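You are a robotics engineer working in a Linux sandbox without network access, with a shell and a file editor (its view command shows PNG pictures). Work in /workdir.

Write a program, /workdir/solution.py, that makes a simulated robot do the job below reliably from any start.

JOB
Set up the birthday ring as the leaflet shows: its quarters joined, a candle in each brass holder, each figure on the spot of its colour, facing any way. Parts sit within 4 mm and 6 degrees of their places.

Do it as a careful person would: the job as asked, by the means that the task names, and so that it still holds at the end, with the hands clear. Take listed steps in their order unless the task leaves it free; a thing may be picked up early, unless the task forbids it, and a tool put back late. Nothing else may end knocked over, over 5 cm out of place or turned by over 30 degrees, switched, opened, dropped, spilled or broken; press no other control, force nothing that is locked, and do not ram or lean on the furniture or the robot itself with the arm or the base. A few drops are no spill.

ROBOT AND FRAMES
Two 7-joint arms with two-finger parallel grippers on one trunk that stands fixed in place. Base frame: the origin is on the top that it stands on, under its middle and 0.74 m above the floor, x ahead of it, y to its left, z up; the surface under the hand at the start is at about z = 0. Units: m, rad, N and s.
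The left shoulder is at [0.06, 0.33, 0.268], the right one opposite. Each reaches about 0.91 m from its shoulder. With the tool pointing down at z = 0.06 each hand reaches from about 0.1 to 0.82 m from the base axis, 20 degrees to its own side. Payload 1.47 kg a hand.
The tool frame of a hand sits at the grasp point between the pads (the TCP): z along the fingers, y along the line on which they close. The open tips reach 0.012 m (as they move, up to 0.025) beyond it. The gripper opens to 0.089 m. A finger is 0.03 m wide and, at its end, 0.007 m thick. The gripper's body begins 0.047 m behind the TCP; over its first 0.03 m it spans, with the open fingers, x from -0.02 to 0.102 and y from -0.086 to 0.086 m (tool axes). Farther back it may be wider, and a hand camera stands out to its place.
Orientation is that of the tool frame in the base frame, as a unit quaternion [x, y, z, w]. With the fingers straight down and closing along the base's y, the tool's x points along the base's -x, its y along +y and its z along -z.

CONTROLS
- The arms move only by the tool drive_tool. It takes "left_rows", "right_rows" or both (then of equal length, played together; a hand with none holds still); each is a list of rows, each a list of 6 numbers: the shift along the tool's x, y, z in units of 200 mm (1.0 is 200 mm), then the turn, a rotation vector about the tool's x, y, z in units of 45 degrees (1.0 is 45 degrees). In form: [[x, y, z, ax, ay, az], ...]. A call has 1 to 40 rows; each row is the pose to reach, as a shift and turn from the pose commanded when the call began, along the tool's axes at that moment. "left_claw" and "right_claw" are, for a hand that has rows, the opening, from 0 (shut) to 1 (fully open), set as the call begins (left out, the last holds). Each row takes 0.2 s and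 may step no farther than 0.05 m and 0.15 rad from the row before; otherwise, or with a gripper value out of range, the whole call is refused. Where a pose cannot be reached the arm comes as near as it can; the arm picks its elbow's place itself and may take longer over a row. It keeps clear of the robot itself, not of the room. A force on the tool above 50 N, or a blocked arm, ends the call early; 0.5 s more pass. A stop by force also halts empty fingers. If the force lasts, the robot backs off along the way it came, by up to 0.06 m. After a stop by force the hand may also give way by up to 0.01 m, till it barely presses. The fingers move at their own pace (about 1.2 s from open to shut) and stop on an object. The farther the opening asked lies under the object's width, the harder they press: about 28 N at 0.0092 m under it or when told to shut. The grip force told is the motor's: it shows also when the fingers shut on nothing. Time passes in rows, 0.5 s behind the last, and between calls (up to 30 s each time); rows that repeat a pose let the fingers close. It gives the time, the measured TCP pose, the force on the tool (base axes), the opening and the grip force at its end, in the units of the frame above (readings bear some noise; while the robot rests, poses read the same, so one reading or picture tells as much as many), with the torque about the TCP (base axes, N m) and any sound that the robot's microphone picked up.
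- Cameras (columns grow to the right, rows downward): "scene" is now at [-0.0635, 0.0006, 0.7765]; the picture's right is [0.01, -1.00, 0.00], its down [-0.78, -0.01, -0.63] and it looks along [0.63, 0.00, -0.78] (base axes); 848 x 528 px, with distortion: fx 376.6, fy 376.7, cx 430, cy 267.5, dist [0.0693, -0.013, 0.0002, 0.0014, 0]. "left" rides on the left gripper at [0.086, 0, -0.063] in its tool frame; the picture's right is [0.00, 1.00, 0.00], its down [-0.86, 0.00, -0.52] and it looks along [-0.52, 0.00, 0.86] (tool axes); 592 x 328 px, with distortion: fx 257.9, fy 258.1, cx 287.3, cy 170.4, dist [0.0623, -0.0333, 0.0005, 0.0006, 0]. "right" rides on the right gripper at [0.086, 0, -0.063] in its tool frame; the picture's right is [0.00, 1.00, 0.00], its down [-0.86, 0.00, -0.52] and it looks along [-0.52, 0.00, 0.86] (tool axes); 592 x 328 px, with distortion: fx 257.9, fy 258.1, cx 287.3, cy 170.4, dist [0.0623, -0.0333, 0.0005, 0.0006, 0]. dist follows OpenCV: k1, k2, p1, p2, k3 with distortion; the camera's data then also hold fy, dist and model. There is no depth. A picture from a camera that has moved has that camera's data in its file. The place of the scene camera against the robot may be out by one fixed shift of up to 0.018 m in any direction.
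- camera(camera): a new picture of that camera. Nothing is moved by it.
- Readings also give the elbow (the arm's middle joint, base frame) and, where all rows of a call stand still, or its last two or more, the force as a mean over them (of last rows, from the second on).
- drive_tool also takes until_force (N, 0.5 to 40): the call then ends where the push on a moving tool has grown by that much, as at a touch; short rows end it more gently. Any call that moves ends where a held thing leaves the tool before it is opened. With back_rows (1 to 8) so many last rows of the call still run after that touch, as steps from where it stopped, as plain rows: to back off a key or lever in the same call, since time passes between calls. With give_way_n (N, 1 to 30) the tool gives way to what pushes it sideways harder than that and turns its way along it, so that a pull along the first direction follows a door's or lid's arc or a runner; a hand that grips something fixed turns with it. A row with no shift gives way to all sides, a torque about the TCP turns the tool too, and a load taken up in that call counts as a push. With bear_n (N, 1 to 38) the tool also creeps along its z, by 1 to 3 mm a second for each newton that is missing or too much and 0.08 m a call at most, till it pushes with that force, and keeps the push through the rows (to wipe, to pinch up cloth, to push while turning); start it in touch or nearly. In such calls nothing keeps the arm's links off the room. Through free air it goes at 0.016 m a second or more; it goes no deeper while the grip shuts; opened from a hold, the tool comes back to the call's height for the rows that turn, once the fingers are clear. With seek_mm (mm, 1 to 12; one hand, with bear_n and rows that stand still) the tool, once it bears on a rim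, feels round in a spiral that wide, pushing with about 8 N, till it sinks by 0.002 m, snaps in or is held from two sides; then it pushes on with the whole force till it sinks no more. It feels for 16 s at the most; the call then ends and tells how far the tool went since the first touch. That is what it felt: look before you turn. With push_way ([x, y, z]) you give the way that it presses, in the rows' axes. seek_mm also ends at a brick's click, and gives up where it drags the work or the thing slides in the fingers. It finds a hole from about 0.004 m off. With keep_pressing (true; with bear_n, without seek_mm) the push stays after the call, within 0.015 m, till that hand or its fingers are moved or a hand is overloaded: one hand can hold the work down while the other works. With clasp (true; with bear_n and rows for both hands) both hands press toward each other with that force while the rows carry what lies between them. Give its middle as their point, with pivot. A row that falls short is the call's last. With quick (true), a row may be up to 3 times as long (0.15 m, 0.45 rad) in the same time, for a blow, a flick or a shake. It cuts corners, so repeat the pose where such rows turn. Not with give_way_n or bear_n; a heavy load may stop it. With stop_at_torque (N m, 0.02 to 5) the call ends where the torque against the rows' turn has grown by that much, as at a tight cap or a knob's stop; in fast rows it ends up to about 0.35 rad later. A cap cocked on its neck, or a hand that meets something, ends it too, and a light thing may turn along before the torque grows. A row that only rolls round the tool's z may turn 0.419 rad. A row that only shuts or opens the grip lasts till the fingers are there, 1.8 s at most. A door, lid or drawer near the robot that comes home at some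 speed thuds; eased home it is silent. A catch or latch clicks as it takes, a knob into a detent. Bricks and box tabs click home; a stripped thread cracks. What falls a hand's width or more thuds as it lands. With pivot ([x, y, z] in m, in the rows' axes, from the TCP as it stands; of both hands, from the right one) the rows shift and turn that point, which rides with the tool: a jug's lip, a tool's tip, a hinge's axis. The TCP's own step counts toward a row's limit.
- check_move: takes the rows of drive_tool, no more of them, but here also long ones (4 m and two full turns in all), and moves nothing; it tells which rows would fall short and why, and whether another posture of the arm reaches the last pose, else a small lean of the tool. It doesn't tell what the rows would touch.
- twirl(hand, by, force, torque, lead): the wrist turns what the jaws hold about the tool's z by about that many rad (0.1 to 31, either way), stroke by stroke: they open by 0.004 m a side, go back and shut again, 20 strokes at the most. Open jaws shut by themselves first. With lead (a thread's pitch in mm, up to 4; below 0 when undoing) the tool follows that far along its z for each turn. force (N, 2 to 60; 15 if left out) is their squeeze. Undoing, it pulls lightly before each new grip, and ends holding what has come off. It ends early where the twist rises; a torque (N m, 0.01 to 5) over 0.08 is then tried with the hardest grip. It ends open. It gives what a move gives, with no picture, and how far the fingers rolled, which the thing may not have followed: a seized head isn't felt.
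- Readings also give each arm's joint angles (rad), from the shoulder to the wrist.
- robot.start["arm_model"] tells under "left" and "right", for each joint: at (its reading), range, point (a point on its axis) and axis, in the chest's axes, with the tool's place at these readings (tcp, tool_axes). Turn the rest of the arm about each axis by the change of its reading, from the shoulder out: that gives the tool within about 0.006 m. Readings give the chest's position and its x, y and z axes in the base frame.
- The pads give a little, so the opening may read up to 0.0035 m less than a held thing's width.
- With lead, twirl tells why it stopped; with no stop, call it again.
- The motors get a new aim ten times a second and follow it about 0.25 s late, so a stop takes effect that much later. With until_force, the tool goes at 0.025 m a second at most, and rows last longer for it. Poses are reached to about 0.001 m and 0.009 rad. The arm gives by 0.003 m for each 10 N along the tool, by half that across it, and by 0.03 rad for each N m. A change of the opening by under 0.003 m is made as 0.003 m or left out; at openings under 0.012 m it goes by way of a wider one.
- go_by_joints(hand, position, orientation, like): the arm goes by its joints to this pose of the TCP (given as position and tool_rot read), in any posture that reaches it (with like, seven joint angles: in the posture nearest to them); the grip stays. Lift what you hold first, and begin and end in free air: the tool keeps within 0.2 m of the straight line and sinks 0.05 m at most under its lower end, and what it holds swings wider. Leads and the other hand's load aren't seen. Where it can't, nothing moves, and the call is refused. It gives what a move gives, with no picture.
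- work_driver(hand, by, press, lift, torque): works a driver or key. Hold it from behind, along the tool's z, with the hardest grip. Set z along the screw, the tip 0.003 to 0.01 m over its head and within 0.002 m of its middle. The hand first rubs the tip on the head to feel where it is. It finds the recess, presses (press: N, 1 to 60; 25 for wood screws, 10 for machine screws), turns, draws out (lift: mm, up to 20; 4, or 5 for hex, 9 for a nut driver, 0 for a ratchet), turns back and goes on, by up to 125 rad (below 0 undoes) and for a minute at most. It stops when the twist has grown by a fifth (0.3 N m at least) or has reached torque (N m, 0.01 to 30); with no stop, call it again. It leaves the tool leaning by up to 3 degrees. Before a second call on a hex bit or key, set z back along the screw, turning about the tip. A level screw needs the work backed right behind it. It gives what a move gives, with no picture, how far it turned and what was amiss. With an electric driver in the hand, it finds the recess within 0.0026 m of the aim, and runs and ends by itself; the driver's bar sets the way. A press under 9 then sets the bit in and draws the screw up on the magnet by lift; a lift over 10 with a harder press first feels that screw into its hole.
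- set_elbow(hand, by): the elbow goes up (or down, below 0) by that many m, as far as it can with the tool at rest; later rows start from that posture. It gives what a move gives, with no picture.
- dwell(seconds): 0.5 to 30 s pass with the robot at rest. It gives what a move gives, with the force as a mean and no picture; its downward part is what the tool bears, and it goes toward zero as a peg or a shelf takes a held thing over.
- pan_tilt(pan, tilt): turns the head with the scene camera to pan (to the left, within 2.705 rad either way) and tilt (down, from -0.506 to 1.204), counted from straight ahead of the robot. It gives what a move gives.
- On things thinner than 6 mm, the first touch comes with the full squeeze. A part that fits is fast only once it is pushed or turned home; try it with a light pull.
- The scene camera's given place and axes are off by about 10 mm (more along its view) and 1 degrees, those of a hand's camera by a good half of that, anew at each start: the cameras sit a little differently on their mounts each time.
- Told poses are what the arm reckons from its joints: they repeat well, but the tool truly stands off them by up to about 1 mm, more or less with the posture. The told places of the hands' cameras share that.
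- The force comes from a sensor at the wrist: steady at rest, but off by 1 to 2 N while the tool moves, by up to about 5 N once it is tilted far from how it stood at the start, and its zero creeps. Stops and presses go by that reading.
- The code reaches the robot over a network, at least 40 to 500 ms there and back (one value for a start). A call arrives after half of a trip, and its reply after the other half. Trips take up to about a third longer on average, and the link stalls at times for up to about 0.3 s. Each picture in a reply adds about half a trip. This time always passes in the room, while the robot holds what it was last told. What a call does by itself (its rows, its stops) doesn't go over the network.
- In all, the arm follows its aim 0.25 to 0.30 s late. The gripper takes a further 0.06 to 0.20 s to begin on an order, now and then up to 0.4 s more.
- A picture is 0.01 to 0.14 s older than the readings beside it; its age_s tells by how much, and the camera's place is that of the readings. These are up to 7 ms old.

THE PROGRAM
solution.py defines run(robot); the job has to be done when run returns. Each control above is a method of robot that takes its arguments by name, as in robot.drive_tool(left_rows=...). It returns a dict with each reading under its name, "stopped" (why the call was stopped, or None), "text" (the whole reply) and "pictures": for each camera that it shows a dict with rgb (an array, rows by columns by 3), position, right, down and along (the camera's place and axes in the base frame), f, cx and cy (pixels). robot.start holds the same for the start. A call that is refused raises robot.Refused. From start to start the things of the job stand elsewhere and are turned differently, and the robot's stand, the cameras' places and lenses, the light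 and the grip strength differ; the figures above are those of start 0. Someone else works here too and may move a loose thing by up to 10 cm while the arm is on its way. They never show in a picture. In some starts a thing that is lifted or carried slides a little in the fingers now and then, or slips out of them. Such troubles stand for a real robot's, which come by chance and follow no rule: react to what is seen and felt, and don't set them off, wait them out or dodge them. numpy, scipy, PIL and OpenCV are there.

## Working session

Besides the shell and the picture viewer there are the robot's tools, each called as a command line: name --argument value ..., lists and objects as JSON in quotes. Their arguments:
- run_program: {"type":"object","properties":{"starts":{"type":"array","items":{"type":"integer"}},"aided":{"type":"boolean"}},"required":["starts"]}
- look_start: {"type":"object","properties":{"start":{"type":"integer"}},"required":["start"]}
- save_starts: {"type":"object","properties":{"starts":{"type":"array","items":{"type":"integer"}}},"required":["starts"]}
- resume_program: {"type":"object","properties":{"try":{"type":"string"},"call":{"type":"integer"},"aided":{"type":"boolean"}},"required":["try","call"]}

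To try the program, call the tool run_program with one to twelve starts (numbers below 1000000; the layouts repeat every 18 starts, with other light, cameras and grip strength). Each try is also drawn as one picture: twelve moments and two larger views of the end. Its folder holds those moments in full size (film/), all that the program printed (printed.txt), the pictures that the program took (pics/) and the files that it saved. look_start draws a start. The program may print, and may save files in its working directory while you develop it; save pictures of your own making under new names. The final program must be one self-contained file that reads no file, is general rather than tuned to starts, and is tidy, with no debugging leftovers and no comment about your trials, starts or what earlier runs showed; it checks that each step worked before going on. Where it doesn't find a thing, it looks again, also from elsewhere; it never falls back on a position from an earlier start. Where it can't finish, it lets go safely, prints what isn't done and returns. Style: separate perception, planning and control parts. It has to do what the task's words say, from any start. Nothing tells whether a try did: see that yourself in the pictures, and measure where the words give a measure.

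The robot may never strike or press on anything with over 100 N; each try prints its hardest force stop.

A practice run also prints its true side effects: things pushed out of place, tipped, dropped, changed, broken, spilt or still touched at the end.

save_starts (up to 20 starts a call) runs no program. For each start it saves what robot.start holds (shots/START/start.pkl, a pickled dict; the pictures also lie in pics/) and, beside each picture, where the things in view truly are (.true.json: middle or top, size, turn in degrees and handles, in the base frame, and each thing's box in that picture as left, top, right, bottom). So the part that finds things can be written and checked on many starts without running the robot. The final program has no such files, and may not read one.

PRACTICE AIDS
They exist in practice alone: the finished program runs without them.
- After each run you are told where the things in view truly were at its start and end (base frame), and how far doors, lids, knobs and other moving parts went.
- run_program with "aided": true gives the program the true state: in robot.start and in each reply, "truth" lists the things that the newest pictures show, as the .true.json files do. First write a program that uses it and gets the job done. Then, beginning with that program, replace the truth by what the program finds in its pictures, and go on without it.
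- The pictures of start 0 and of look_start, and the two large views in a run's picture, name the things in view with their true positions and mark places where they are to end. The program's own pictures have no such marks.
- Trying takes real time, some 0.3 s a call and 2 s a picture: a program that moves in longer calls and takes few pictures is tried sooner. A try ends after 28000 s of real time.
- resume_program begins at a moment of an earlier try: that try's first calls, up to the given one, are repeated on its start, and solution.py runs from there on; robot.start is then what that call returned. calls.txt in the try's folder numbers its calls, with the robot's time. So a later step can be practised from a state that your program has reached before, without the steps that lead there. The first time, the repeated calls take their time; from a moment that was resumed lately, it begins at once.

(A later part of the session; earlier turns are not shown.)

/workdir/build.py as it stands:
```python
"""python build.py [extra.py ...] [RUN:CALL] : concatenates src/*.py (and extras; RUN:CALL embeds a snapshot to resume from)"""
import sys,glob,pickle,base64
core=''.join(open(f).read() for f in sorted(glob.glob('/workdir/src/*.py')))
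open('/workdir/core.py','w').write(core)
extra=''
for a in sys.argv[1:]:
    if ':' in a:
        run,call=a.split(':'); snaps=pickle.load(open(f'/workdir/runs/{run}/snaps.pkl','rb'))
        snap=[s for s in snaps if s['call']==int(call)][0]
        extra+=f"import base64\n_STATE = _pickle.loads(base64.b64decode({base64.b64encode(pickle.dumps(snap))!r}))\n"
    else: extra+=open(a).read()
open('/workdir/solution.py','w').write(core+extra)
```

```bash
cd /workdir; grep -v "sweep\|refit" $(ls -d runs/*_start114 | tail -1)/log.txt | cut -c1-200
```

```text
[65] lying [('boat', array([0.4721, 0.1106, 0.0094])), ('holder', array([0.641 , 0.1397, 0.0108]))]
[65] MOVE boat l c1.4 (g0.6 p0.4 r0.0) w0 [0.472 0.145 0.041] az-90 lean5 -> [0.472 0.12  0.041] az-90 lean5 tilt95 t=93
[75]     press until_force (25.5 -0.7 -2.7) 0.1deg F(-0.4 1.9 4.6)
[88] FIND 4 views 0s boat:0.85@[0.47  0.084 0.009]/95
[88] RES boat 0 wanted (0.1 -25.0 0.0) got (-2.1 -26.6 -0.3) turn -1 tilt 95
[88] MOVE boat l c1.0 (g0.6 p0.0 r0.0) w0 [0.47  0.119 0.04 ] az-90 lean5 -> [0.495 0.119 0.04 ] az-90 lean5 tilt95 t=137
[98]     press until_force (-1.7 -25.0 1.4) 0.1deg F(-2.9 2.0 6.5)
[111] FIND 4 views 0s boat:0.84@[0.475 0.079 0.009]/94
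[111] RES boat 90 wanted (25.0 -0.1 0.0) got (5.2 -4.8 0.2) turn -10 tilt 94
[111] MOVE boat l c1.4 (g0.6 p0.0 r0.0) w0 [0.486 0.113 0.039] az-100 lean11 -> [0.491 0.138 0.039] az-100 lean11 tilt94 t=180
[121]     press until_force (-24.1 -1.9 -12.4) 0.2deg F(-0.8 -0.4 0.6)
[134] FIND 4 views 0s boat:0.84@[0.474 0.083 0.009]/94
[134] RES boat 180 wanted (4.4 24.6 0.0) got (-0.8 4.1 -0.2) turn -4 tilt 94
[134] MOVE boat l c1.2 (g0.6 p0.1 r0.0) w0 [0.483 0.117 0.04 ] az-104 lean4 -> [0.507 0.111 0.04 ] az-104 lean4 tilt94 t=222
[144]     press until_force (-1.0 -25.3 1.4) 0.2deg F(-2.8 2.5 6.3)
[157] FIND 4 views 1s boat:0.84@[0.48  0.078 0.009]/94
[157] RES boat 450 wanted (24.2 -6.2 0.0) got (5.7 -4.9 0.0) turn 1 tilt 94
[157] MOVE boat l c1.1 (g0.6 p0.0 r0.0) w0 [0.488 0.113 0.04 ] az-103 lean4 -> [0.509 0.126 0.04 ] az-103 lean4 tilt94 t=265
[167]     press until_force (-17.8 -18.1 -7.3) 0.4deg F(-0.1 -0.2 -0.1)
[180] FIND 4 views 0s boat:0.84@[0.478 0.078 0.009]/94
[180] RES boat 495 wanted (21.2 13.3 0.0) got (-1.8 0.1 0.0) turn 5 tilt 94
[180] MOVE boat l c1.4 (g0.6 p0.0 r0.0) w0 [0.488 0.113 0.039] az-97 lean12 -> [0.508 0.128 0.039] az-97 lean12 tilt94 t=307
[190]     press until_force (-16.7 -18.6 -6.6) 0.2deg F(-0.6 0.4 3.5)
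[203] FIND 4 views 1s boat:0.83@[0.472 0.081 0.009]/94
[203] RES boat 135 wanted (19.9 15.1 0.0) got (-5.8 2.2 0.3) turn -2 tilt 94
[203] MOVE holder l c0.8 (g0.3 p0.0 r0.0) w0 [0.641 0.137 0.045] az-100 lean5 -> [0.665 0.133 0.045] az-100 lean5 tilt75 t=350
[213]     press until_force (0.1 -24.8 0.3) 0.1deg F(-1.9 0.2 4.5)
[224] FIND 4 views 1s holder:0.81@[0.665 0.137 0.011]/76
[224] RES holder 90 wanted (24.6 -4.5 0.0) got (24.2 -2.9 -0.3) turn 4 tilt 76
[224] MOVE holder l c0.8 (g0.3 p0.0 r0.0) w0 [0.665 0.134 0.045] az-96 lean4 -> [0.64  0.136 0.045] az-96 lean4 tilt76 t=391
[234]     press until_force (0.0 22.9 -0.3) 0.6deg F(1.6 -0.1 5.2)
[245] FIND 4 views 1s holder:0.80@[0.64  0.142 0.01 ]/75
[245] RES holder 270 wanted (-24.8 2.8 0.0) got (-24.8 4.8 -0.3) turn -1 tilt 75
[245] MOVE holder l c0.8 (g0.3 p0.0 r0.0) w0 [0.64  0.139 0.045] az-98 lean5 -> [0.62  0.124 0.045] az-98 lean5 tilt75 t=433
[255]     press until_force (16.0 16.3 -0.1) 0.7deg F(1.3 1.3 5.5)
[267] FIND 4 views 1s holder:0.82@[0.621 0.128 0.01 ]/87
[267] RES holder 315 wanted (-19.8 -15.2 0.0) got (-19.5 -13.4 0.2) turn -2 tilt 87
Not in place: blue quarter, red quarter, green quarter, yellow quarter, star, boat, tree, lighthouse, house, four, heart, fish, holder, holder, holder, holder, candle, candle, candle, candle.
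272 calls, 56 pictures, 599s real, cpu 11s
```

```bash
cd /workdir && ls && wc -l src/* && diff -r bak/src12 src
```

```text
bak
boot.py
build.py
cal0.pkl
cal0.py
cal1.pkl
cal1.py
cals.pkl
core.py
dev.py
dv.py
e1.py
endpics.py
log.txt
meas.py
mk_arm.py
mont.py
pics
pv.py
rec.py
replay.py
run_survey.py
runs
shots
sm.py
solution.py
src
start0
sub.py
t1.py
t10.py
t11.py
t12.py
t13.py
t14.py
t15.py
t16.py
t17.py
t18.py
t19.py
t2.py
t20.py
t21.py
t22.py
t23.py
t24.py
t25.py
t26.py
t27.py
t28.py
t29.py
t3.py
t30.py
t31.py
t32.py
t33.py
t34.py
t35.py
t36.py
t37.py
t38.py
t39.py
t4.py
t40.py
t41.py
t42.py
t43.py
t44.py
t45.py
t46.py
t47.py
t48.py
t49.py
t5.py
t50.py
t51.py
t6.py
t7.py
t8.py
t9.py
t_all.sh
t_cal.py
t_find.py
t_leaf.py
t_model.py
t_plan.py
t_planall.sh
train.py
util.py
v
x_arm.py
x_cnt.py
x_drag.py
x_exit.py
x_half.py
x_ins.py
x_lean.py
x_start.py
    22 src/a_head.py
   517 src/b_geom.py
    49 src/c_colours.py
   332 src/d_view.py
   140 src/e_search.py
   197 src/f_scene.py
    98 src/g_grasp.py
   223 src/h_space.py
   335 src/i_plan.py
   166 src/k_arm.py
   147 src/l_look.py
   201 src/m_handle.py
   159 src/n_job.py
  2586 total
diff -r bak/src12/g_grasp.py src/g_grasp.py
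65a66,83
> @lru_cache(maxsize=None)
> def presses_of(kind):
>     """Grasps of no width that drag a lying part, with the fingertips astride its round end, and their poses."""
>     shape, grasps = shape_of(kind), []
>     line, length = np.eye(3)[0 if shape.sidedness else 1], 2 * shape.middle[2]
>     heights = (-5 * MM, -2 * MM) if kind in FIGURES else np.arange(-4 * MM, length + 6 * MM, 6 * MM)
>     for height, pitch in itertools.product(heights, range(50, 131, 10)):
>         ahead = rotation(line * pitch * DEG) @ -UP
>         axes = np.c_[np.cross(line, ahead), line, ahead]
>         local = (shape.edge_points - height * UP) @ axes
>         under = local[(np.abs(local[:, 0]) < PAD_HALF_WIDTH - 5 * MM) & (np.abs(local[:, 1]) > FINGER_PLAY), 2]
>         if len(under):
>             T = pose(height * UP + ahead * (under.min() + 2 * MM - fingertip_reach(2 * FINGER_PLAY)), axes)
>             grasps += [Grasp(spin @ T @ flip, 0, abs(height / length - 0.6) + abs(pitch - 90) / 40)
>                        for spin in SPINS[::12 if shape.sidedness else 1] for flip in SPINS[::12]]
>     return grasps, np.array([grasp.T for grasp in grasps])
> 
> 
diff -r bak/src12/i_plan.py src/i_plan.py
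7a8
> DRAG_ROOM = 0.04
147c148
<     def best_move(self, part, seats, budget=np.inf):
---
>     def best_move(self, part, seats, budget=np.inf, holds=grasps_of):
149c150
<         around, (grasps, local) = Surroundings(self.scene, [part]), grasps_of(part.kind)
---
>         around, (grasps, local) = Surroundings(self.scene, [part]), holds(part.kind)
247c248,269
<         return self.by_way_of(part, stops, lambda: self.standing_seats(part, keep_off), best) or best
---
>         return self.by_way_of(part, stops, lambda: self.standing_seats(part, keep_off), best) or best or self.drag(part)
> 
>     def drag(self, part):
>         """A move that draws a part on the table, round which the fingers find no room, towards the open; or None."""
>         around, origin = Surroundings(self.scene, [part]), levelled(part)
> 
>         def survey(shift):
>             """How hemmed in the shifted part is, its least gap, and how near it is to the table's edge."""
>             gaps = around.measure(part.shape, shifted(origin, shift), {}, DRAG_ROOM)
>             gaps = np.array([DRAG_ROOM] + [gap for thing, gap in gaps.items() if thing is not around.table])
>             edge = np.linalg.norm(around.table.offsets(part.middle + shift, 0.018))
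>             return 8 * ((1 - gaps / DRAG_ROOM) ** 2).sum(), gaps.min(), edge
> 
>         (cost, gap, edge), seats = survey(np.zeros(3)), []
>         for angle in np.arange(24) * 15 * DEG if apply(origin, part.shape.corners)[:, 2].min() < 4 * MM else ():
>             for length in (0.01, 0.02, 0.03):
>                 new_cost, new_gap, new_edge = survey(polar(length, angle))
>                 if new_gap < min(gap, 2 * MM) or new_edge > edge:
>                     break
>                 if new_cost < cost - 0.5:
>                     seats.append(Seat([(None, shifted(origin, polar(length, angle)))], cost=new_cost))
>         return self.best_move(part, seats, holds=presses_of)
diff -r bak/src12/k_arm.py src/k_arm.py
103,104c103,104
<     def press(self, rows, **options):
<         """Lets the hand sink till it bears on something, and eases off there."""
---
>     def press(self, rows, shift=(0, 0, 0), **options):
>         """Lets the hand sink till it bears on something, while it makes a shift, and eases off there."""
106c106,107
<         self.drive([self.aim] * rows, bear_n=PRESS, push_way=down.tolist(), **options)
---
>         self.drive([shifted(self.aim, part) for part in np.linspace(0, shift, rows + 1)[1:]],
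>                    bear_n=PRESS, push_way=down.tolist(), **options)
diff -r bak/src12/m_handle.py src/m_handle.py
32a33,48
>     def drag(self, move):
>         """Bears on a lying part with the fingertips and draws it along the table; it is then looked for anew."""
>         arm, part, way = move.arm, move.part, move.pick.way
>         shift = (move.release.way[0] - way[0])[:3, 3]
>         self.pilot.travel(arm, way[-1], move.grasp.opening, move.pick.posture)
>         try:
>             way = self._approach(arm, part, way)
>             if way:
>                 if not arm.feel([shifted(way[0], HOVER * UP)]) or arm.feel([shifted(way[0], -HOVER * UP)], 2 * MM):
>                     raise Mishap(f"the fingertips did not meet the {part.kind} where they should")
>                 arm.press(10, shift, until_force=12)
>                 part.T, way = shifted(part.T, shift), move.release.way
>                 part.forget()
>         finally:
>             self._retreat(arm, way or move.pick.way)
> 
diff -r bak/src12/n_job.py src/n_job.py
55c55,57
<             if self.handler.take(move):
---
>             if not move.grasp.width:
>                 self.handler.drag(move)
>             elif self.handler.take(move):
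```

```bash
cd /workdir && python build.py && cp -r src bak/src13 && cat src/a_head.py src/g_grasp.py src/i_plan.py
```

```text
"""Sets up the wooden birthday ring in the order of its leaflet.

The file has five parts: geometry (models of the parts and of the robot),
perception (colours, pose fitting, search), planning (grasps, free space, the
ring's site), control (guarded moves, pick, insert) and the job itself.
Lengths are in metres and angles in radians, but outlines are given in mm.
"""
import itertools
from dataclasses import dataclass, field
from functools import lru_cache

import cv2
import numpy as np
from scipy import ndimage
from scipy.spatial import ConvexHull
from scipy.spatial.transform import Rotation

MM = 1e-3
DEG = np.pi / 180
UP = np.array([0.0, 0.0, 1.0])
NOWHERE = np.empty((0, 3))



# =============================================================================
# Planning: grasps
# =============================================================================

FINGER_PLAY = 5 * MM


@dataclass(eq=False)
class Grasp:
    """The tool's pose in a part's frame, the width between the pads and how poor a hold it is."""
    T: np.ndarray
    width: float
    cost: float = 0

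    @property
    def opening(self):
        return self.width + 2 * FINGER_PLAY

    @property
    def hand(self):
        return hand_shape(round(self.opening / MM))


def pinches_of(kind):
    """Ways to pinch a part: the point, the line of closing, the greatest width and a cost."""
    x, y, _ = np.eye(3)
    if kind in QUARTERS:
        return [(polar(RING_MIDDLE, degrees * DEG) + 10 * MM * UP, polar(1, degrees * DEG), 0.053,
                 abs(degrees) / 15) for degrees in (0, -10, 10, -20, 20, -30, 30)]
    if kind == "holder":
        return [(22.5 * MM * UP, y, 0.023, 0)]
    if kind == "candle":
        return [(height * MM * UP, y, 0.014, cost) for height, cost in ((55, 0), (72, 0.5), (38, 0.5))]
    corners = shape_of(kind).corners
    widest = corners[np.abs(corners[:, 0]) > np.abs(corners[:, 0]).max() - 0.7 * MM, 2].mean()
    return [(44 * MM * UP, y, FIGURE_THICKNESS + 2 * MM, 0), (max(widest, 27 * MM) * UP, x, 0.05, 1.5)]


@lru_cache(maxsize=None)
def grasps_of(kind):
    """All grasps of a kind of part, and their poses as one array."""
    shape, grasps = shape_of(kind), []
    pitches = range(-40, 41, 10) if kind in QUARTERS else range(-150, 151, 10)
    depths = ({6: 0, 3.5: 0.6, -1.5: 2} if kind in QUARTERS else {6: 0, 3.5: 0.6} if kind == "holder"
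              else {13: 0, 7: 0.3, 3.5: 0.8})
    for (point, line, most, cost), pitch, depth, aside in itertools.product(
            pinches_of(kind), pitches, depths, (0, -10, 10)):
        ahead = rotation(line * pitch * DEG) @ -UP
        axes = np.c_[np.cross(line, ahead), line, ahead]
        local = (shape.edge_points - point) @ axes + np.array([aside, 0, -depth]) * MM
        between = local[(np.abs(local[:, 0]) < PAD_HALF_WIDTH) & (np.abs(local[:, 2] + 0.0195) < 0.0195), 1]
        if len(between) == 0 or np.ptp(between) > most or (aside and kind in QUARTERS):
            continue
        width, middle = np.ptp(between), (between.min() + between.max()) / 2
        origin = point + axes @ (-aside * MM, middle, depth * MM - fingertip_reach(width))
        for flip in (0, np.pi) if shape.sidedness else (0,):
            grasp = Grasp(pose(origin, axes @ rot_z(flip)), width, cost + depths[depth] + 0.06 * abs(aside))
            if grasp.hand.distance(apply(inverse(grasp.T), shape.probes)) > 2 * MM:
                grasps += [Grasp(pose(axes=rot_z(spin * DEG)) @ grasp.T, width, grasp.cost)
                           for spin in range(0, 1 if shape.sidedness else 360, 15)]
    return grasps, np.array([grasp.T for grasp in grasps])


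@lru_cache(maxsize=None)
def presses_of(kind):
    """Grasps of no width that drag a lying part, with the fingertips astride its round end, and their poses."""
    shape, grasps = shape_of(kind), []
    line, length = np.eye(3)[0 if shape.sidedness else 1], 2 * shape.middle[2]
    heights = (-5 * MM, -2 * MM) if kind in FIGURES else np.arange(-4 * MM, length + 6 * MM, 6 * MM)
    for height, pitch in itertools.product(heights, range(50, 131, 10)):
        ahead = rotation(line * pitch * DEG) @ -UP
        axes = np.c_[np.cross(line, ahead), line, ahead]
        local = (shape.edge_points - height * UP) @ axes
        under = local[(np.abs(local[:, 0]) < PAD_HALF_WIDTH - 5 * MM) & (np.abs(local[:, 1]) > FINGER_PLAY), 2]
        if len(under):
            T = pose(height * UP + ahead * (under.min() + 2 * MM - fingertip_reach(2 * FINGER_PLAY)), axes)
            grasps += [Grasp(spin @ T @ flip, 0, abs(height / length - 0.6) + abs(pitch - 90) / 40)
                       for spin in SPINS[::12 if shape.sidedness else 1] for flip in SPINS[::12]]
    return grasps, np.array([grasp.T for grasp in grasps])


def levelled(part):
    """The part's pose, spun about its axis so that the pads of a lying part are equally high."""
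    if part.upright:
        return part.T
    spin = np.arctan2(part.T[2, 1], part.T[2, 0])
    if part.shape.sidedness:
        spin = wrap(2 * spin + np.pi) / 2
        spin *= abs(spin) < 10 * DEG
    return part.T @ pose(axes=rot_z(spin))


def lean_costs(tools):
    """What it costs to hold the tool in each of these poses; infinite where it leans too far."""
    lean = np.arccos(np.clip(-tools[:, 2, 2], -1, 1)) / (30 * DEG)
    return np.where((lean < 2.2) & (np.abs(tools[:, 2, 1]) < 0.35), 0.4 * lean + 0.4 * lean ** 2, np.inf)


# =============================================================================
# Planning: where the parts go and how they get there
# =============================================================================

REGRASP_COST, FAILURE_COST = 1.5, 1.5
DRAG_ROOM = 0.04


@dataclass(eq=False)
class Seat:
    """A place for a part: its pose, in its hosts' frames if it has any, and how deep it sinks in."""
    fits: list
    depth: float = 0
    final: bool = False
    cost: float = 0

    @property
    def hosts(self):
        return [host for host, _ in self.fits if host]

    @property
    def T(self):
        poses = [host.T @ local if host else local for host, local in self.fits]
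        if len(poses) == 1:
            return pose(poses[0][:3, 3], rot_z(yaw_of(poses[0]))) if self.final else poses[0]
        own, wanted = self._joints(poses)
        axes = rot_z(np.arctan2(*np.subtract(*wanted)[1::-1]) - np.arctan2(*np.subtract(*own)[1::-1]))
        return pose(wanted.mean(0) - axes @ own.mean(0), axes)

    def _joints(self, poses):
        """A quarter's joints with its hosts: in its own frame, and where the hosts want them."""
        own = np.array([polar(RING_MIDDLE, -yaw_of(local) / 2) for _, local in self.fits])
        return own, np.array([apply(T, joint) for T, joint in zip(poses, own)])

    def misfit(self, part):
        """How far a part is off this seat: sideways, upwards and by its turn."""
        own, wanted = np.zeros((1, 3)), self.T[None, :3, 3]
        height, turn = part.T[2, 3] - self.T[2, 3], tilt_of(part.T)
        if part.kind in QUARTERS:
            if self.hosts:
                own, wanted = self._joints([host.T @ local for host, local in self.fits])
            height = apply(part.T, [polar(RING_MIDDLE, end * DEG) for end in (-45, 45)])[:, 2].max()
            turn = max(turn, abs(wrap(yaw_of(part.T) - yaw_of(self.T))))
        return np.linalg.norm((apply(part.T, own) - wanted)[:, :2], axis=1).max(), height, turn


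def seats_for(scene, part, site):
    """The places in the ring that are ready to take a part."""
    placed = [other for other in scene.parts if other.placed and other is not part]
    if part.kind in QUARTERS:
        turns = [(host, wrap(QUARTERS[part.kind][0] - QUARTERS[host.kind][0]))
                 for host in placed if host.kind in QUARTERS]
        fits = [(host, pose(axes=rot_z(turn))) for host, turn in turns if abs(turn) < 2]
        if fits:
            return [Seat(fits, RING_HEIGHT, True)]
        return [Seat([(None, site)], 0, True)] if part.kind == "blue" else []
    if part.kind == "candle":
        seats = [Seat([(host, pose(HOLES["holder"][0]))], HOLDER_HEIGHT - CANDLE_SEAT, True)
                 for host in placed if host.kind == "holder"]
    else:
        seats = [Seat([(host, pose(hole))], PEG_LENGTH, True) for host in placed if host.kind in QUARTERS
                 for hole, spot in zip(HOLES[host.kind], (*QUARTERS[host.kind][1:], None))
                 if spot == FIGURES.get(part.kind)]
    return [seat for seat in seats if not any(
        other.kind == part.kind and np.linalg.norm(other.T[:3, 3] - seat.T[:3, 3]) < 0.02 for other in placed)]


@dataclass
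class Move:
    """A planned pick and place."""
    part: Part
    arm: "Arm"
    grasp: Grasp
    pick: Access
    seat: Seat
    release: Access
    cost: float

    @property
    def blockers(self):
        return self.pick.blockers + self.release.blockers

    @property
    def low_points(self):
        """Points of the part and of the hand where they pass so low that other parts could be in the way."""
        probes = np.concatenate([self.grasp.hand.probes, apply(inverse(self.grasp.T), self.part.shape.probes)])
        points = np.concatenate([apply(T, probes) for T in self.pick.way + self.release.way])
        return points[points[:, 2] < 0.115]


class Planner:
    """Chooses the ring's site and, for each part, the arm, the grasp and the next place."""

    def __init__(self, scene, arms):
        self.scene, self.arms, self.site = scene, arms, None
        self.failed_picks = []

    def choose_site(self):
        """Sets the ring's pose: clear of the furniture, in reach of both arms, with little to move."""
        scene = self.scene
        floor = Floor(scene, scene.parts)
        cells = np.argwhere(np.kron((floor.room > RING_OUTER - 0.02) & (floor.level == 0), np.ones((8, 8))))
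        places = np.c_[(cells + 0.5) * floor.CELL / 8 + floor.corner, np.zeros(len(cells))]
        costs = np.zeros(len(places))
        for name, wish in (("peg board", 0.02), ("quarter board", 0.015), ("leaflet", 0.05)):
            if scene.furniture[name].T is not None:
                gaps = np.linalg.norm(scene.furniture[name].offsets(places), axis=1) - RING_OUTER
                costs += 3 * np.maximum(1 - gaps / wish, 0) ** 2 + 10 * np.maximum(1 - gaps / (6 * MM), 0) ** 2
        for arm in self.arms:
            reach = np.linalg.norm((places - arm.kinematics.shoulder)[:, :2], axis=1) + RING_MIDDLE
            costs += (np.maximum(reach - 0.64, 0) / 0.04) ** 2
        sites, left = [], np.argsort(costs)
        while len(left) and len(sites) < 10 * len(SPINS):
            place = places[left[0]]
            sites += [(costs[left[0]] + self._site_cost(shifted(spin, place)), shifted(spin, place)) for spin in SPINS]
            left = left[np.linalg.norm(places[left] - place, axis=1) > 0.011]
        self.site = min(sites, key=lambda pair: pair[0])[1] if sites else None

    def adopt_site(self, blue):
        """Takes the blue quarter's pose as the site if it lies there or is joined; returns whether it did."""
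        own = pose(blue.T[:3, 3] * (1, 1, 0), rot_z(yaw_of(blue.T)))
        shift, turn = difference(self.site, blue.T, blue.middle)
        joined = any(part.T is not None and difference(own @ pose(axes=rot_z(QUARTERS[part.kind][0])),
                                                       part.T, part.middle)[0] < 8 * MM
                     for part in self.scene.parts if part.kind in ("red", "green"))
        if joined or (shift < 6 * MM and turn < 3 * DEG):
            self.site = own
        return self.site is own

    def _site_cost(self, site):
        """What hinders the quarters at a site; only the first of them can be set close to the tall peg board."""
        cost, gone, in_way, board = 0, [], set(), self.scene.furniture["peg board"]
        for kind, (turn, *_) in QUARTERS.items():
            gone += self.scene.of_kind(kind)
            around, T = Surroundings(self.scene, gone), site @ pose(axes=rot_z(turn))
            grasp = min(grasps_of(kind)[0], key=lambda grasp: grasp.cost + grasp.T[2, 2])
            gaps = around.measure(shape_of(kind), T, {}, only_loose=True)
            around.measure(hand_shape(round(grasp.opening / MM), True), T @ grasp.T, gaps)
            in_way |= {thing for thing, gap in gaps.items() if gap < 3 * MM and thing.kind not in FURNITURE}
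            cost += min(3, crowding({thing: gap for thing, gap in gaps.items() if thing not in in_way}, 8 * MM)[0])
            if kind != "blue" and board.T is not None:
                gap = np.linalg.norm(board.offsets(apply(T, shape_of(kind).corners)), axis=1).min()
                cost += (4 if kind == "yellow" else 2) * max(0, 1 - gap / 0.01)
        return cost + sum(3 if thing.kind in QUARTERS else 1.5 * thing.upright for thing in in_way)

    def best_move(self, part, seats, budget=np.inf, holds=grasps_of):
        """The cheapest way to take a part to one of the seats in one grasp; None if there is none."""
        around, (grasps, local) = Surroundings(self.scene, [part]), holds(part.kind)
        tools, best = levelled(part) @ local, None
        if not seats:
            return None
        at_end = lean_costs(seats[0].T @ local)
        base = np.array([grasp.cost for grasp in grasps]) + lean_costs(tools)
        base[tools[:, 2, 3] + 0.023 * tools[:, 2, 2] - 0.0135 * np.abs(tools[:, 2, 0]) < 1 * MM] = np.inf
        base += FAILURE_COST * sum(np.abs((tools - failed) * (1, 1, 1, 20)).max((1, 2)) < 0.4
                                   for failed in self.failed_picks) ** 2
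        costs = np.array([base + arm_costs(arm, tools) for arm in self.arms])
        floor, crowded = min(seat.cost for seat in seats), {}
        for flat in np.argsort(costs + at_end, axis=None):
            which, index = np.unravel_index(flat, costs.shape)
            arm, grasp, spent = self.arms[which], grasps[index], costs[which, index]
            limit = best.cost - 0.6 if best else budget
            if not spent + at_end[index] + floor < limit:
                break
            left = limit - spent
            pick = find_access(around, arm.kinematics, tools[index], grasp, part.shape, left - at_end[index] - floor)
            if not pick:
                continue
            pick.cost += hiding_cost(around, tools[index], part.middle)
            found = self.best_release(around, arm, part, grasp, seats, left - pick.cost, crowded)
            if found:
                seat, release, cost = found
                best = Move(part, arm, grasp, pick, seat, release, spent + pick.cost + cost)
        return best

    def best_release(self, around, arm, part, grasp, seats, budget=np.inf, crowded=None):
        """The cheapest seat for a held part: the seat, the way to it and their cost; or None."""
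        crowded = {} if crowded is None else crowded
        spins = SPINS if part.kind not in QUARTERS and tilt_of(seats[0].T) < 0.1 else SPINS[:1]
        tools = np.concatenate([seat.T @ spins @ grasp.T for seat in seats])
        costs = np.repeat([seat.cost for seat in seats], len(spins)) + lean_costs(tools) + arm_costs(arm, tools)
        best = None
        for index in np.argsort(costs)[:400]:
            seat = seats[index // len(spins)]
            limit = best[2] - 0.3 if best else budget
            if costs[index] >= limit:
                break
            left = limit - costs[index]
            if seat not in crowded:
                crowded[seat] = crowding(around.measure(part.shape, seat.T, {}, only_loose=True), 4 * MM)
            extra, blockers = crowded[seat]
            release = find_access(around, arm.kinematics, tools[index], grasp, part.shape, left - extra)
            if release:
                release.blockers += blockers
                extra += hiding_cost(around, tools[index], seat.T[:3, 3] + seat.depth * UP, seat.hosts)
                if release.cost + extra < left:
                    best = seat, release, costs[index] + release.cost + extra
        return best

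    def resting_seats(self, part, attitude, yaws, keep_off=NOWHERE, count=16):
        """Roomy level spots for a part in an attitude, clear of the given points and of the ring's site."""
        poses, room = Floor(self.scene, [part], keep_off).spots(part.shape, attitude, yaws)
        middles = poses[:, :3, :3] @ part.shape.middle + poses[:, :3, 3]
        standing = tilt_of(pose(axes=attitude)) < 0.1
        wish = 0.025 if part.kind in QUARTERS else 0.05 if standing else 0.07
        costs = 2 * np.maximum(0, 1 - room / wish) ** 2 + np.where(room < 8 * MM, np.inf, 0)
        costs += np.linalg.norm(middles - part.middle, axis=1) + np.maximum(0.38 - middles[:, 0], 0) * 25
        left_reach, right_reach = (np.linalg.norm((middles - arm.kinematics.shoulder)[:, :2], axis=1)
                                   for arm in self.arms)
        costs += (np.maximum(np.minimum(left_reach, right_reach) - 0.62, 0) / 0.06) ** 2
        if standing:
            outline = part.shape.probes[::1 + len(part.shape.probes) // 60]
            points = outline @ poses[:, :3, :3].transpose(0, 2, 1) + poses[:, None, :3, 3] - self.site[:3, 3]
            costs += 4 * (np.linalg.norm(points[..., :2], axis=2).min(1) < RING_OUTER + 0.02)
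            costs += 3 * (part.kind == "candle")
        chosen = []
        for index in np.argsort(costs)[:3000]:
            apart = np.linalg.norm(middles[chosen] - middles[index], axis=1) > 0.05
            if np.isfinite(costs[index]) and len(chosen) < count and (
                    apart | (np.abs(poses[chosen, :3, :3] - poses[index, :3, :3]).max((1, 2)) > 0.3)).all():
                chosen.append(index)
        return [Seat([(None, poses[index])], cost=costs[index]) for index in chosen]

    def standing_seats(self, part, keep_off=NOWHERE, count=16):
        """Free places where a part can stand; a candle is safest in a hole of the peg board."""
        if part.kind in QUARTERS:
            yaws = yaw_of(part.T) + np.arange(12) * 30 * DEG
            return self.resting_seats(part, np.eye(3), yaws, keep_off, 2 * count)
        seats, board = self.resting_seats(part, np.eye(3), [0], keep_off, count), self.scene.furniture["peg board"]
        if part.kind == "candle" and board.T is not None:
            taken = np.concatenate([keep_off, *(apply(other.T, other.shape.probes) for other in self.scene.parts
                                                if other.T is not None and other is not part)])
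            for hole in HOLES["peg board"]:
                room = np.linalg.norm((taken - apply(board.T, hole))[:, :2], axis=1).min(initial=1)
                if room > 0.025:
                    seats.append(Seat([(board, pose(hole))], PEG_LENGTH, cost=0.05 / room))
        return sorted(seats, key=lambda seat: seat.cost)

    def set_aside(self, part, keep_off=NOWHERE):
        """The next move on a part's way to stand upright at a free place, or None."""
        best = self.best_move(part, self.standing_seats(part, keep_off), np.inf if part.upright else 12)
        if part.upright or part.kind in QUARTERS or (best and best.cost < 8):
            return best
        attitude = lying_attitude(part.kind, levelled(part))
        stops = [seat for yaw in np.arange(8) * 45 * DEG for seat in self.resting_seats(part, attitude, [yaw], count=4)]
        return self.by_way_of(part, stops, lambda: self.standing_seats(part, keep_off), best) or best or self.drag(part)

    def drag(self, part):
        """A move that draws a part on the table, round which the fingers find no room, towards the open; or None."""
        around, origin = Surroundings(self.scene, [part]), levelled(part)

        def survey(shift):
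            """How hemmed in the shifted part is, its least gap, and how near it is to the table's edge."""
            gaps = around.measure(part.shape, shifted(origin, shift), {}, DRAG_ROOM)
            gaps = np.array([DRAG_ROOM] + [gap for thing, gap in gaps.items() if thing is not around.table])
            edge = np.linalg.norm(around.table.offsets(part.middle + shift, 0.018))
            return 8 * ((1 - gaps / DRAG_ROOM) ** 2).sum(), gaps.min(), edge

        (cost, gap, edge), seats = survey(np.zeros(3)), []
        for angle in np.arange(24) * 15 * DEG if apply(origin, part.shape.corners)[:, 2].min() < 4 * MM else ():
            for length in (0.01, 0.02, 0.03):
                new_cost, new_gap, new_edge = survey(polar(length, angle))
                if new_gap < min(gap, 2 * MM) or new_edge > edge:
                    break
                if new_cost < cost - 0.5:
                    seats.append(Seat([(None, shifted(origin, polar(length, angle)))], cost=new_cost))
        return self.best_move(part, seats, holds=presses_of)

    def by_way_of(self, part, stops, goals, rival):
        """A move to that stop from which a part gets to its goals best; None if the rival move is better."""
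        origin, scored = part.T, []
        for stop in stops:
            part.T = stop.T
            after = self.best_move(part, goals(), min([14] + [other.cost + 0.5 for other in scored]))
            part.T = origin
            if after:
                scored.append(Seat(stop.fits, stop.depth, cost=after.cost + stop.cost / 3))
        return self.best_move(part, scored, rival.cost - REGRASP_COST if rival else np.inf)

    def way_into(self, arm, tool):
        """A free way for an arm and its load into a tool pose, or None."""
        access = find_access(Surroundings(self.scene, [arm.load]), arm.kinematics, tool, arm.grasp, arm.load.shape)
        return access.way if access and not access.blockers else None

    def plan_rest(self, arm):
        """A free spot for what an arm holds, standing or else lying, and the way to it; or None."""
        part = arm.load
        part.T = arm.aim @ inverse(arm.grasp.T)
        around, choices = Surroundings(self.scene, [part]), [self.standing_seats(part, count=30)]
        if part.kind not in QUARTERS:
            yaws = np.arange(8) * 45 * DEG
            choices.append(self.resting_seats(part, lying_attitude(part.kind, part.T), yaws, count=30))
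        for seats in filter(None, choices):
            found = self.best_release(around, arm, part, arm.grasp, seats, BLOCKER_COST + 2)
            if found and not found[1].blockers:
                return found[:2]
        return None

    def next_move(self, part):
        """The next move on a part's way into the ring: there at once, or first upright or to a better place."""
        seats = seats_for(self.scene, part, self.site)
        if not seats:
            return None
        if not part.upright:
            return self.set_aside(part) or self.best_move(part, seats)
        direct = self.best_move(part, seats)
        if direct and (part.kind not in QUARTERS or direct.cost < 5):
            return direct
        stops = self.standing_seats(part, apply(part.T, part.shape.probes), 6)
        return self.by_way_of(part, stops, lambda: seats, direct) or direct


def lying_attitude(kind, T):
    """How a part lies on a level place, with that side up which is the upper one in a pose."""
    if kind in FIGURES:
        return rot_x(np.copysign(95 * DEG, T[2, 1]))
    return rot_y(-(77 if kind == "holder" else 90) * DEG) @ rot_z(-np.arctan2(T[2, 1], T[2, 0]))


def arm_costs(arm, tools):
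    """Small costs for rolling the wrist far and for changing arms; infinite where it can't reach."""
    away = tools[:, :3, 3] - arm.kinematics.shoulder
    wrist = np.linalg.norm(away - 0.25 * tools[:, :3, 2], axis=1)
    azimuth = np.arctan2(tools[:, 0, 1], -tools[:, 1, 1])
    roll = np.abs(wrap(azimuth - np.arctan2(away[:, 1], away[:, 0])))
    return np.where(wrist < 0.73, 0.12 * roll + 0.4 * arm.parked + np.maximum(wrist - 0.66, 0) * 15, np.inf)


def hiding_cost(around, tool, point, hosts=()):
    """A cost if a part other than the hosts would stand between a point and the camera of a hand above a pose."""
    sight = np.linspace(point, apply(shifted(tool, 0.03 * UP), CAMERA_PLACE), 30)[3:]
    return 0.7 * any(part.kind not in QUARTERS and part not in hosts
                     and part.shape.distance(apply(inverse(part.T), sight)) < 4 * MM for part in around.parts)
```

```bash
cd /workdir && cat src/k_arm.py src/l_look.py
```

```text
# =============================================================================
# Control: the arms
# =============================================================================

PARKING = {"left": pose((0.44, 0.40, 0.32), tool_axes(0)), "right": pose((0.50, -0.42, 0.30), tool_axes(0))}
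# The force that counts as a touch, that with which pegs are pressed, and how far the arm sags by each newton.
TOUCH, PRESS, SAG = 4.0, 5.0, 0.5 * MM


class Mishap(Exception):
    """Something is not as it was expected, so the scene has to be looked at and planned anew."""


class Arm:
    """Moves one hand to poses in the base frame and takes its pictures."""

    def __init__(self, robot, side):
        self.robot, self.side, self.reading = robot, side, robot.start
        self.kinematics = Kinematics(robot.start["arm_model"][side], robot.start["chest position"])
        self.camera = Camera()
        self.told_aim = self.told
        self.parked = False
        self.view = None
        self.load = self.grasp = None

    def read(self, name):
        return np.array(self.reading[f"{self.side}_{name}"])

    @property
    def told(self):
        return pose(self.read("position"), Rotation.from_quat(self.read("tool_rot")).as_matrix())

    @property
    def T(self):
        return shifted(self.told, self.camera.offset)

    @property
    def aim(self):
        return shifted(self.told_aim, self.camera.offset)

    @property
    def joints(self):
        return self.read("joint angles")

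    @property
    def gap(self):
        return float(self.read("finger_gap"))

    def drive(self, poses, gap=None, **options):
        """Plays poses as rows of one call; returns whether the hand got to the last."""
        steps = [inverse(self.aim) @ T for T in poses]
        options[f"{self.side}_rows"] = [
            [*(step[:3, 3] / 0.2).tolist(), *(rotation_vector(step[:3, :3]) / (45 * DEG)).tolist()]
            for step in steps]
        if gap is not None:
            options[f"{self.side}_claw"] = float(np.clip(gap / MAX_GAP, 0, 1))
        return self._note(self.robot.drive_tool(**options), poses[-1])

    def _note(self, reading, goal):
        """Takes in the reply to a move; returns whether the hand got to the goal."""
        self.reading, self.parked = reading, False
        text = self.reading["text"]
        arrived = not (self.reading["stopped"] or "out of reach" in text or "leant on" in text)
        self.kinematics.margin += 1 * MM * ("upper arm leant on" in text)
        self.told_aim = shifted(goal, -self.camera.offset)
        if not arrived or np.linalg.norm((self.told_aim - self.told)[:3, 3]) > 2.5 * MM:
            self.told_aim = self.told
        if self.load and self.gap < self.grasp.width - 6 * MM:
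            load, self.load = self.load, None
            load.T = self.T @ inverse(self.grasp.T)
            load.forget()
            raise Mishap(f"the {load.kind} slipped out of the fingers")
        return arrived

    def go(self, corners, step=0.04, **options):
        """Goes through poses on straight lines; returns whether the hand got to the last."""
        poses = [T for start, end in zip([self.aim, *corners], corners) for T in line(start, end, step)]
        return all(self.drive(poses[start:start + 20], **options) for start in range(0, len(poses), 20))

    def sweep(self, postures, end):
        """Goes by the joints through postures, the last of which is that of a pose; returns whether it got there."""
        steps = [joints for start, corner in zip([self.joints, *postures], postures)
                 if corner is postures[-1] or np.abs(corner - start).max() > 0.01
                 for joints in self.kinematics.between(start, corner, 0.25)]
        goals = [self.kinematics.forward(joints)[0] for joints in steps[:-1]] + [end]
        return all(self._step(joints, goal) for joints, goal in zip(steps, goals))

    def _step(self, joints, goal):
        try:
            reading = self.robot.go_by_joints(
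                hand=self.side, position=(goal[:3, 3] - self.camera.offset).tolist(), like=joints.tolist(),
                orientation=Rotation.from_matrix(goal[:3, :3]).as_quat().tolist())
        except self.robot.Refused:
            return self.go([goal], 0.08, until_force=10)
        return self._note(reading, goal)

    def feel(self, corners, step=0.04, force=TOUCH):
        """Goes slowly through poses and stops at a touch; returns whether there was none."""
        return self.go(corners, step=step, until_force=force)

    def press(self, rows, shift=(0, 0, 0), **options):
        """Lets the hand sink till it bears on something, while it makes a shift, and eases off there."""
        down = -UP @ self.aim[:3, :3]
        self.drive([shifted(self.aim, part) for part in np.linspace(0, shift, rows + 1)[1:]],
                   bear_n=PRESS, push_way=down.tolist(), **options)
        self.told_aim = self.told
        if not self.reading["stopped"]:
            self.told_aim = shifted(self.told, -PRESS * SAG * UP)

    def set_gap(self, gap):
        self.drive([self.aim], gap)

    def look(self):
        picture = self.robot.camera(camera=self.side)["pictures"][self.side]
        self.view = View(picture, self.camera, self.told, self.gap)
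        if self.load:
            self.load.T = self.view.tool @ inverse(self.grasp.T)
        return self.view


class Pilot:
    """Takes the hands through the free space of the scene, one at a time."""

    def __init__(self, robot, scene):
        self.scene = scene
        self.arms = self.left, self.right = Arm(robot, "left"), Arm(robot, "right")

    def travel(self, arm, end, gap=None, posture=None):
        """Parks the other hand and brings this one to a pose and an opening."""
        for other in self.arms:
            if other is not arm:
                self.park(other)
        self._travel(arm, end, gap, posture)

    def park(self, arm):
        if not arm.parked:
            self._travel(arm, PARKING[arm.side])
            arm.parked = True

    def _travel(self, arm, end, gap=None, posture=None):
        around = Surroundings(self.scene, [arm.load])
        posture = around.posture(arm.kinematics, end) if posture is None else posture
        for attempt in range(0 if posture is None else 4):
            if attempt:
                self._draw_back(arm, gap)
            carried = [(hand_shape(round(arm.gap / MM)), np.eye(4))]
            if arm.load:
                carried.append((arm.load.shape, inverse(arm.grasp.T)))
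            route = find_route(around, arm.kinematics, arm.joints, posture, carried)
            if route:
                if not arm.sweep(route, end):
                    raise Mishap(f"the {arm.side} hand was stopped on its way")
                if gap and abs(gap - arm.gap) > 2 * MM:
                    arm.set_gap(gap)
                return
        raise Mishap(f"there is no free way for the {arm.side} hand")

    @staticmethod
    def _draw_back(arm, gap):
        """Frees a hand that is hemmed in: up a little, towards the shoulder, and with the fingers nearer."""
        if arm.aim[2, 3] < 0.25:
            arm.feel([shifted(arm.aim, polar(-0.015, arm.kinematics.heading(arm.aim[:3, 3])) + 0.03 * UP)])
        if gap and gap < arm.gap:
            arm.set_gap(gap)


# =============================================================================
# Control: looking
# =============================================================================

# Poses that scan the work area, as x, y, z and the camera's azimuth in degrees.
SCAN = {"right": ((0.58, -0.10, 0.19, 90), (0.66, -0.05, 0.19, 0), (0.68, -0.27, 0.19, 0),
                  (0.56, -0.33, 0.19, -90), (0.50, -0.42, 0.30, 0)),
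        "left": ((0.48, 0.17, 0.19, -90), (0.64, 0.17, 0.19, -90), (0.68, 0.10, 0.19, 0), (0.68, 0.30, 0.19, 0),
                 (0.66, 0.35, 0.20, 90), (0.50, 0.35, 0.20, 90), (0.50, 0.28, 0.19, 150))}
# Poses round the blue quarter that calibrate the right camera, as azimuth, pitch and
# roll in degrees and distance; the left hand mirrors them.
ORBIT = ((0, 0, 0, 0.11), (-60, 20, 0, 0.14), (-100, 0, 0, 0.12),
         (20, 0, 22, 0.15), (80, -15, 0, 0.15), (125, 0, 0, 0.14))
# Beyond this y the left hand is among the things on the counter. The lanes, as x and z,
# lead out between the coffee mill and the nutcracker.
TABLE_SIDE, LANES = 0.44, ((0.335, 0.43), (0.37, 0.46), (0.30, 0.49), (0.335, 0.52))
# Where the left hand rolls out of its first posture, well away from the counter.
UNWOUND = pose((0.42, 0.26, 0.32), tool_axes(0))
OVERVIEW = {"right": pose((0.56, -0.05, 0.28), tool_axes(0)), "left": pose((0.56, 0.08, 0.26), tool_axes(0))}


class Lookout:
    """Moves the hands' cameras about in order to find the things and to measure them."""

    def __init__(self, pilot, scene):
        self.pilot, self.scene = pilot, scene

    def first_survey(self):
        """Calibrates both cameras on the blue quarter and finds everything, from high above."""
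        left, right = self.pilot.arms
        self._leave_counter(left)
        views = self._views_from(left, [UNWOUND, PARKING["left"]])[1:]
        blues = []
        for arm in (right, left):
            orbit, blue = self._calibrate(arm)
            views += orbit[:2] + self._views_from(arm, self._scan(arm))
            matching = [view for view in orbit + views
                        if view.camera is arm.camera and agreement([view], shape_of("blue"), blue) > 0.3]
            blues.append(apply(calibrate(matching, shape_of("blue"), blue), shape_of("blue").middle))
        right.parked = True
        if np.linalg.norm(blues[0] - blues[1]) < 4 * MM:
            left.camera.offset = left.camera.offset + blues[0] - blues[1]
        self.scene.find_table(views)
        self.scene.find(views)

    @staticmethod
    def _leave_counter(arm):
        """Feels a hand that starts out to the left into a free lane, up it and across to the table."""
        if arm.aim[1, 3] < TABLE_SIDE:
            return
        for x, height in LANES:
            (own_x, y, z), axes = arm.aim[:3, 3], arm.aim[:3, :3]
            if not arm.feel([pose((x, y, min(z + abs(x - own_x), height)), axes)], 0.02):
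                continue
            arm.feel([pose((x, y, height), axes)])
            turn = rot_z(-arm.kinematics.heading(arm.aim[:3, 3]))
            if arm.aim[2, 3] > height - 0.08 and arm.feel([pose((x, 0.32, height), turn @ axes)]):
                return
        raise Mishap("the left hand finds no way from the counter to the table")

    def _calibrate(self, arm):
        """Returns an overview, views all round the blue quarter, and its pose."""
        shape, mirror = shape_of("blue"), 1 if arm.side == "right" else -1
        for attempt in range(4):
            views = self._views_from(arm, [shifted(OVERVIEW[arm.side], (0, 0.04 * mirror * attempt, 0))])
            search = Search(views, (0.33, -0.25, 0.02), (0.75, 0.25, 0.02))
            guesses = search.candidates(shape, "blue", [np.eye(3)], [0], (1, 1, 0, 0, 0, 1), 1 + attempt)
            if not guesses:
                continue
            point = np.clip(apply(guesses[0], shape.middle), (0.45, -0.14, 0), (0.6, 0.14, 1))
            poses = []
            for azimuth, pitch, roll, distance in ORBIT:
                axes = tool_axes(mirror * azimuth * DEG) @ rot_y(pitch * DEG) @ rot_x(mirror * roll * DEG)
                poses.append(pose(point + 5 * MM * UP - distance * axes[:, 2], axes))
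            orbit = self._views_from(arm, poses)
            blue = calibrate(orbit, shape, guesses[0])
            if sum(agreement([view], shape, blue) > 0.75 for view in orbit) >= max(4, len(orbit) - 1):
                return views + orbit, blue
            arm.camera.correction, arm.camera.offset = np.eye(4), np.zeros(3)
        raise Mishap(f"the {arm.side} camera could not be calibrated on the blue quarter")

    @staticmethod
    def _scan(arm):
        return [pose(row[:3], tool_axes(row[3] * DEG)) for row in SCAN[arm.side]]

    @staticmethod
    def _views_from(arm, poses):
        """Views from those of the poses that are in reach; they lie so high that the ways between them are free."""
        views = []
        for T in poses:
            posture = arm.kinematics.posture(T)
            if posture is not None:
                arm.sweep([posture], T)
                views.append(arm.look())
        return views

    def _visit(self, arm, poses):
        """Views from those of the poses to which there is a free way."""
        views = []
        for T in poses:
            try:
                self.pilot.travel(arm, T, MAX_GAP)
            except Mishap:
                continue
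            views.append(arm.look())
        return views

    def views_of(self, point, count):
        """Views of a point from several sides, by the arm at work if it can take them."""
        around = Surroundings(self.scene)
        options = [(arm, find_viewpoints(around, arm.kinematics, arm.view, point, count)) for arm in self.pilot.arms]
        arm, poses = min(options, key=lambda option: (
            np.linalg.norm(point - option[0].kinematics.shoulder) + 0.15 * option[0].parked - len(option[1])))
        if poses and np.linalg.norm(poses[0] - arm.aim) > np.linalg.norm(poses[-1] - arm.aim):
            poses.reverse()
        return self._visit(arm, poses)

    def search_near(self, point):
        """Looks again at all that lies round a point, and searches there for what is lost."""
        views = self.views_of(point, 4)
        self.scene.update(views, [part for part in self.scene.parts
                                  if part.T is not None and np.linalg.norm(part.middle - point) < 0.12])
        reach = np.array([0.2, 0.2, 1])
        area = np.clip([point - reach, point + reach], *WORK_AREA)
        if views and self.scene.lost():
            self.scene.find(views, area)

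    def search_everywhere(self):
        """Scans the whole work area again."""
        views = []
        for arm in sorted(self.pilot.arms, key=lambda arm: arm.parked):
            views += self._visit(arm, [OVERVIEW[arm.side], *self._scan(arm)])
        self.scene.update(views)
        self.scene.find(views)

    def inspect(self, site):
        """Measures all parts of the ring anew, each from several sides."""
        arm, views = self.pilot.right, []
        for turn in np.arange(-120, 121, 60) * DEG:
            azimuth = arm.kinematics.heading(site[:3, 3]) + turn
            views += self._visit(arm, [pose(site[:3, 3] + polar(0.03, azimuth) + 0.19 * UP, tool_axes(azimuth))])
        self.scene.update(views, [part for part in self.scene.parts
                                  if part.T is not None and np.linalg.norm(part.middle - site[:3, 3]) < 0.16])
        if views and self.scene.lost():
            self.scene.find(views)
```

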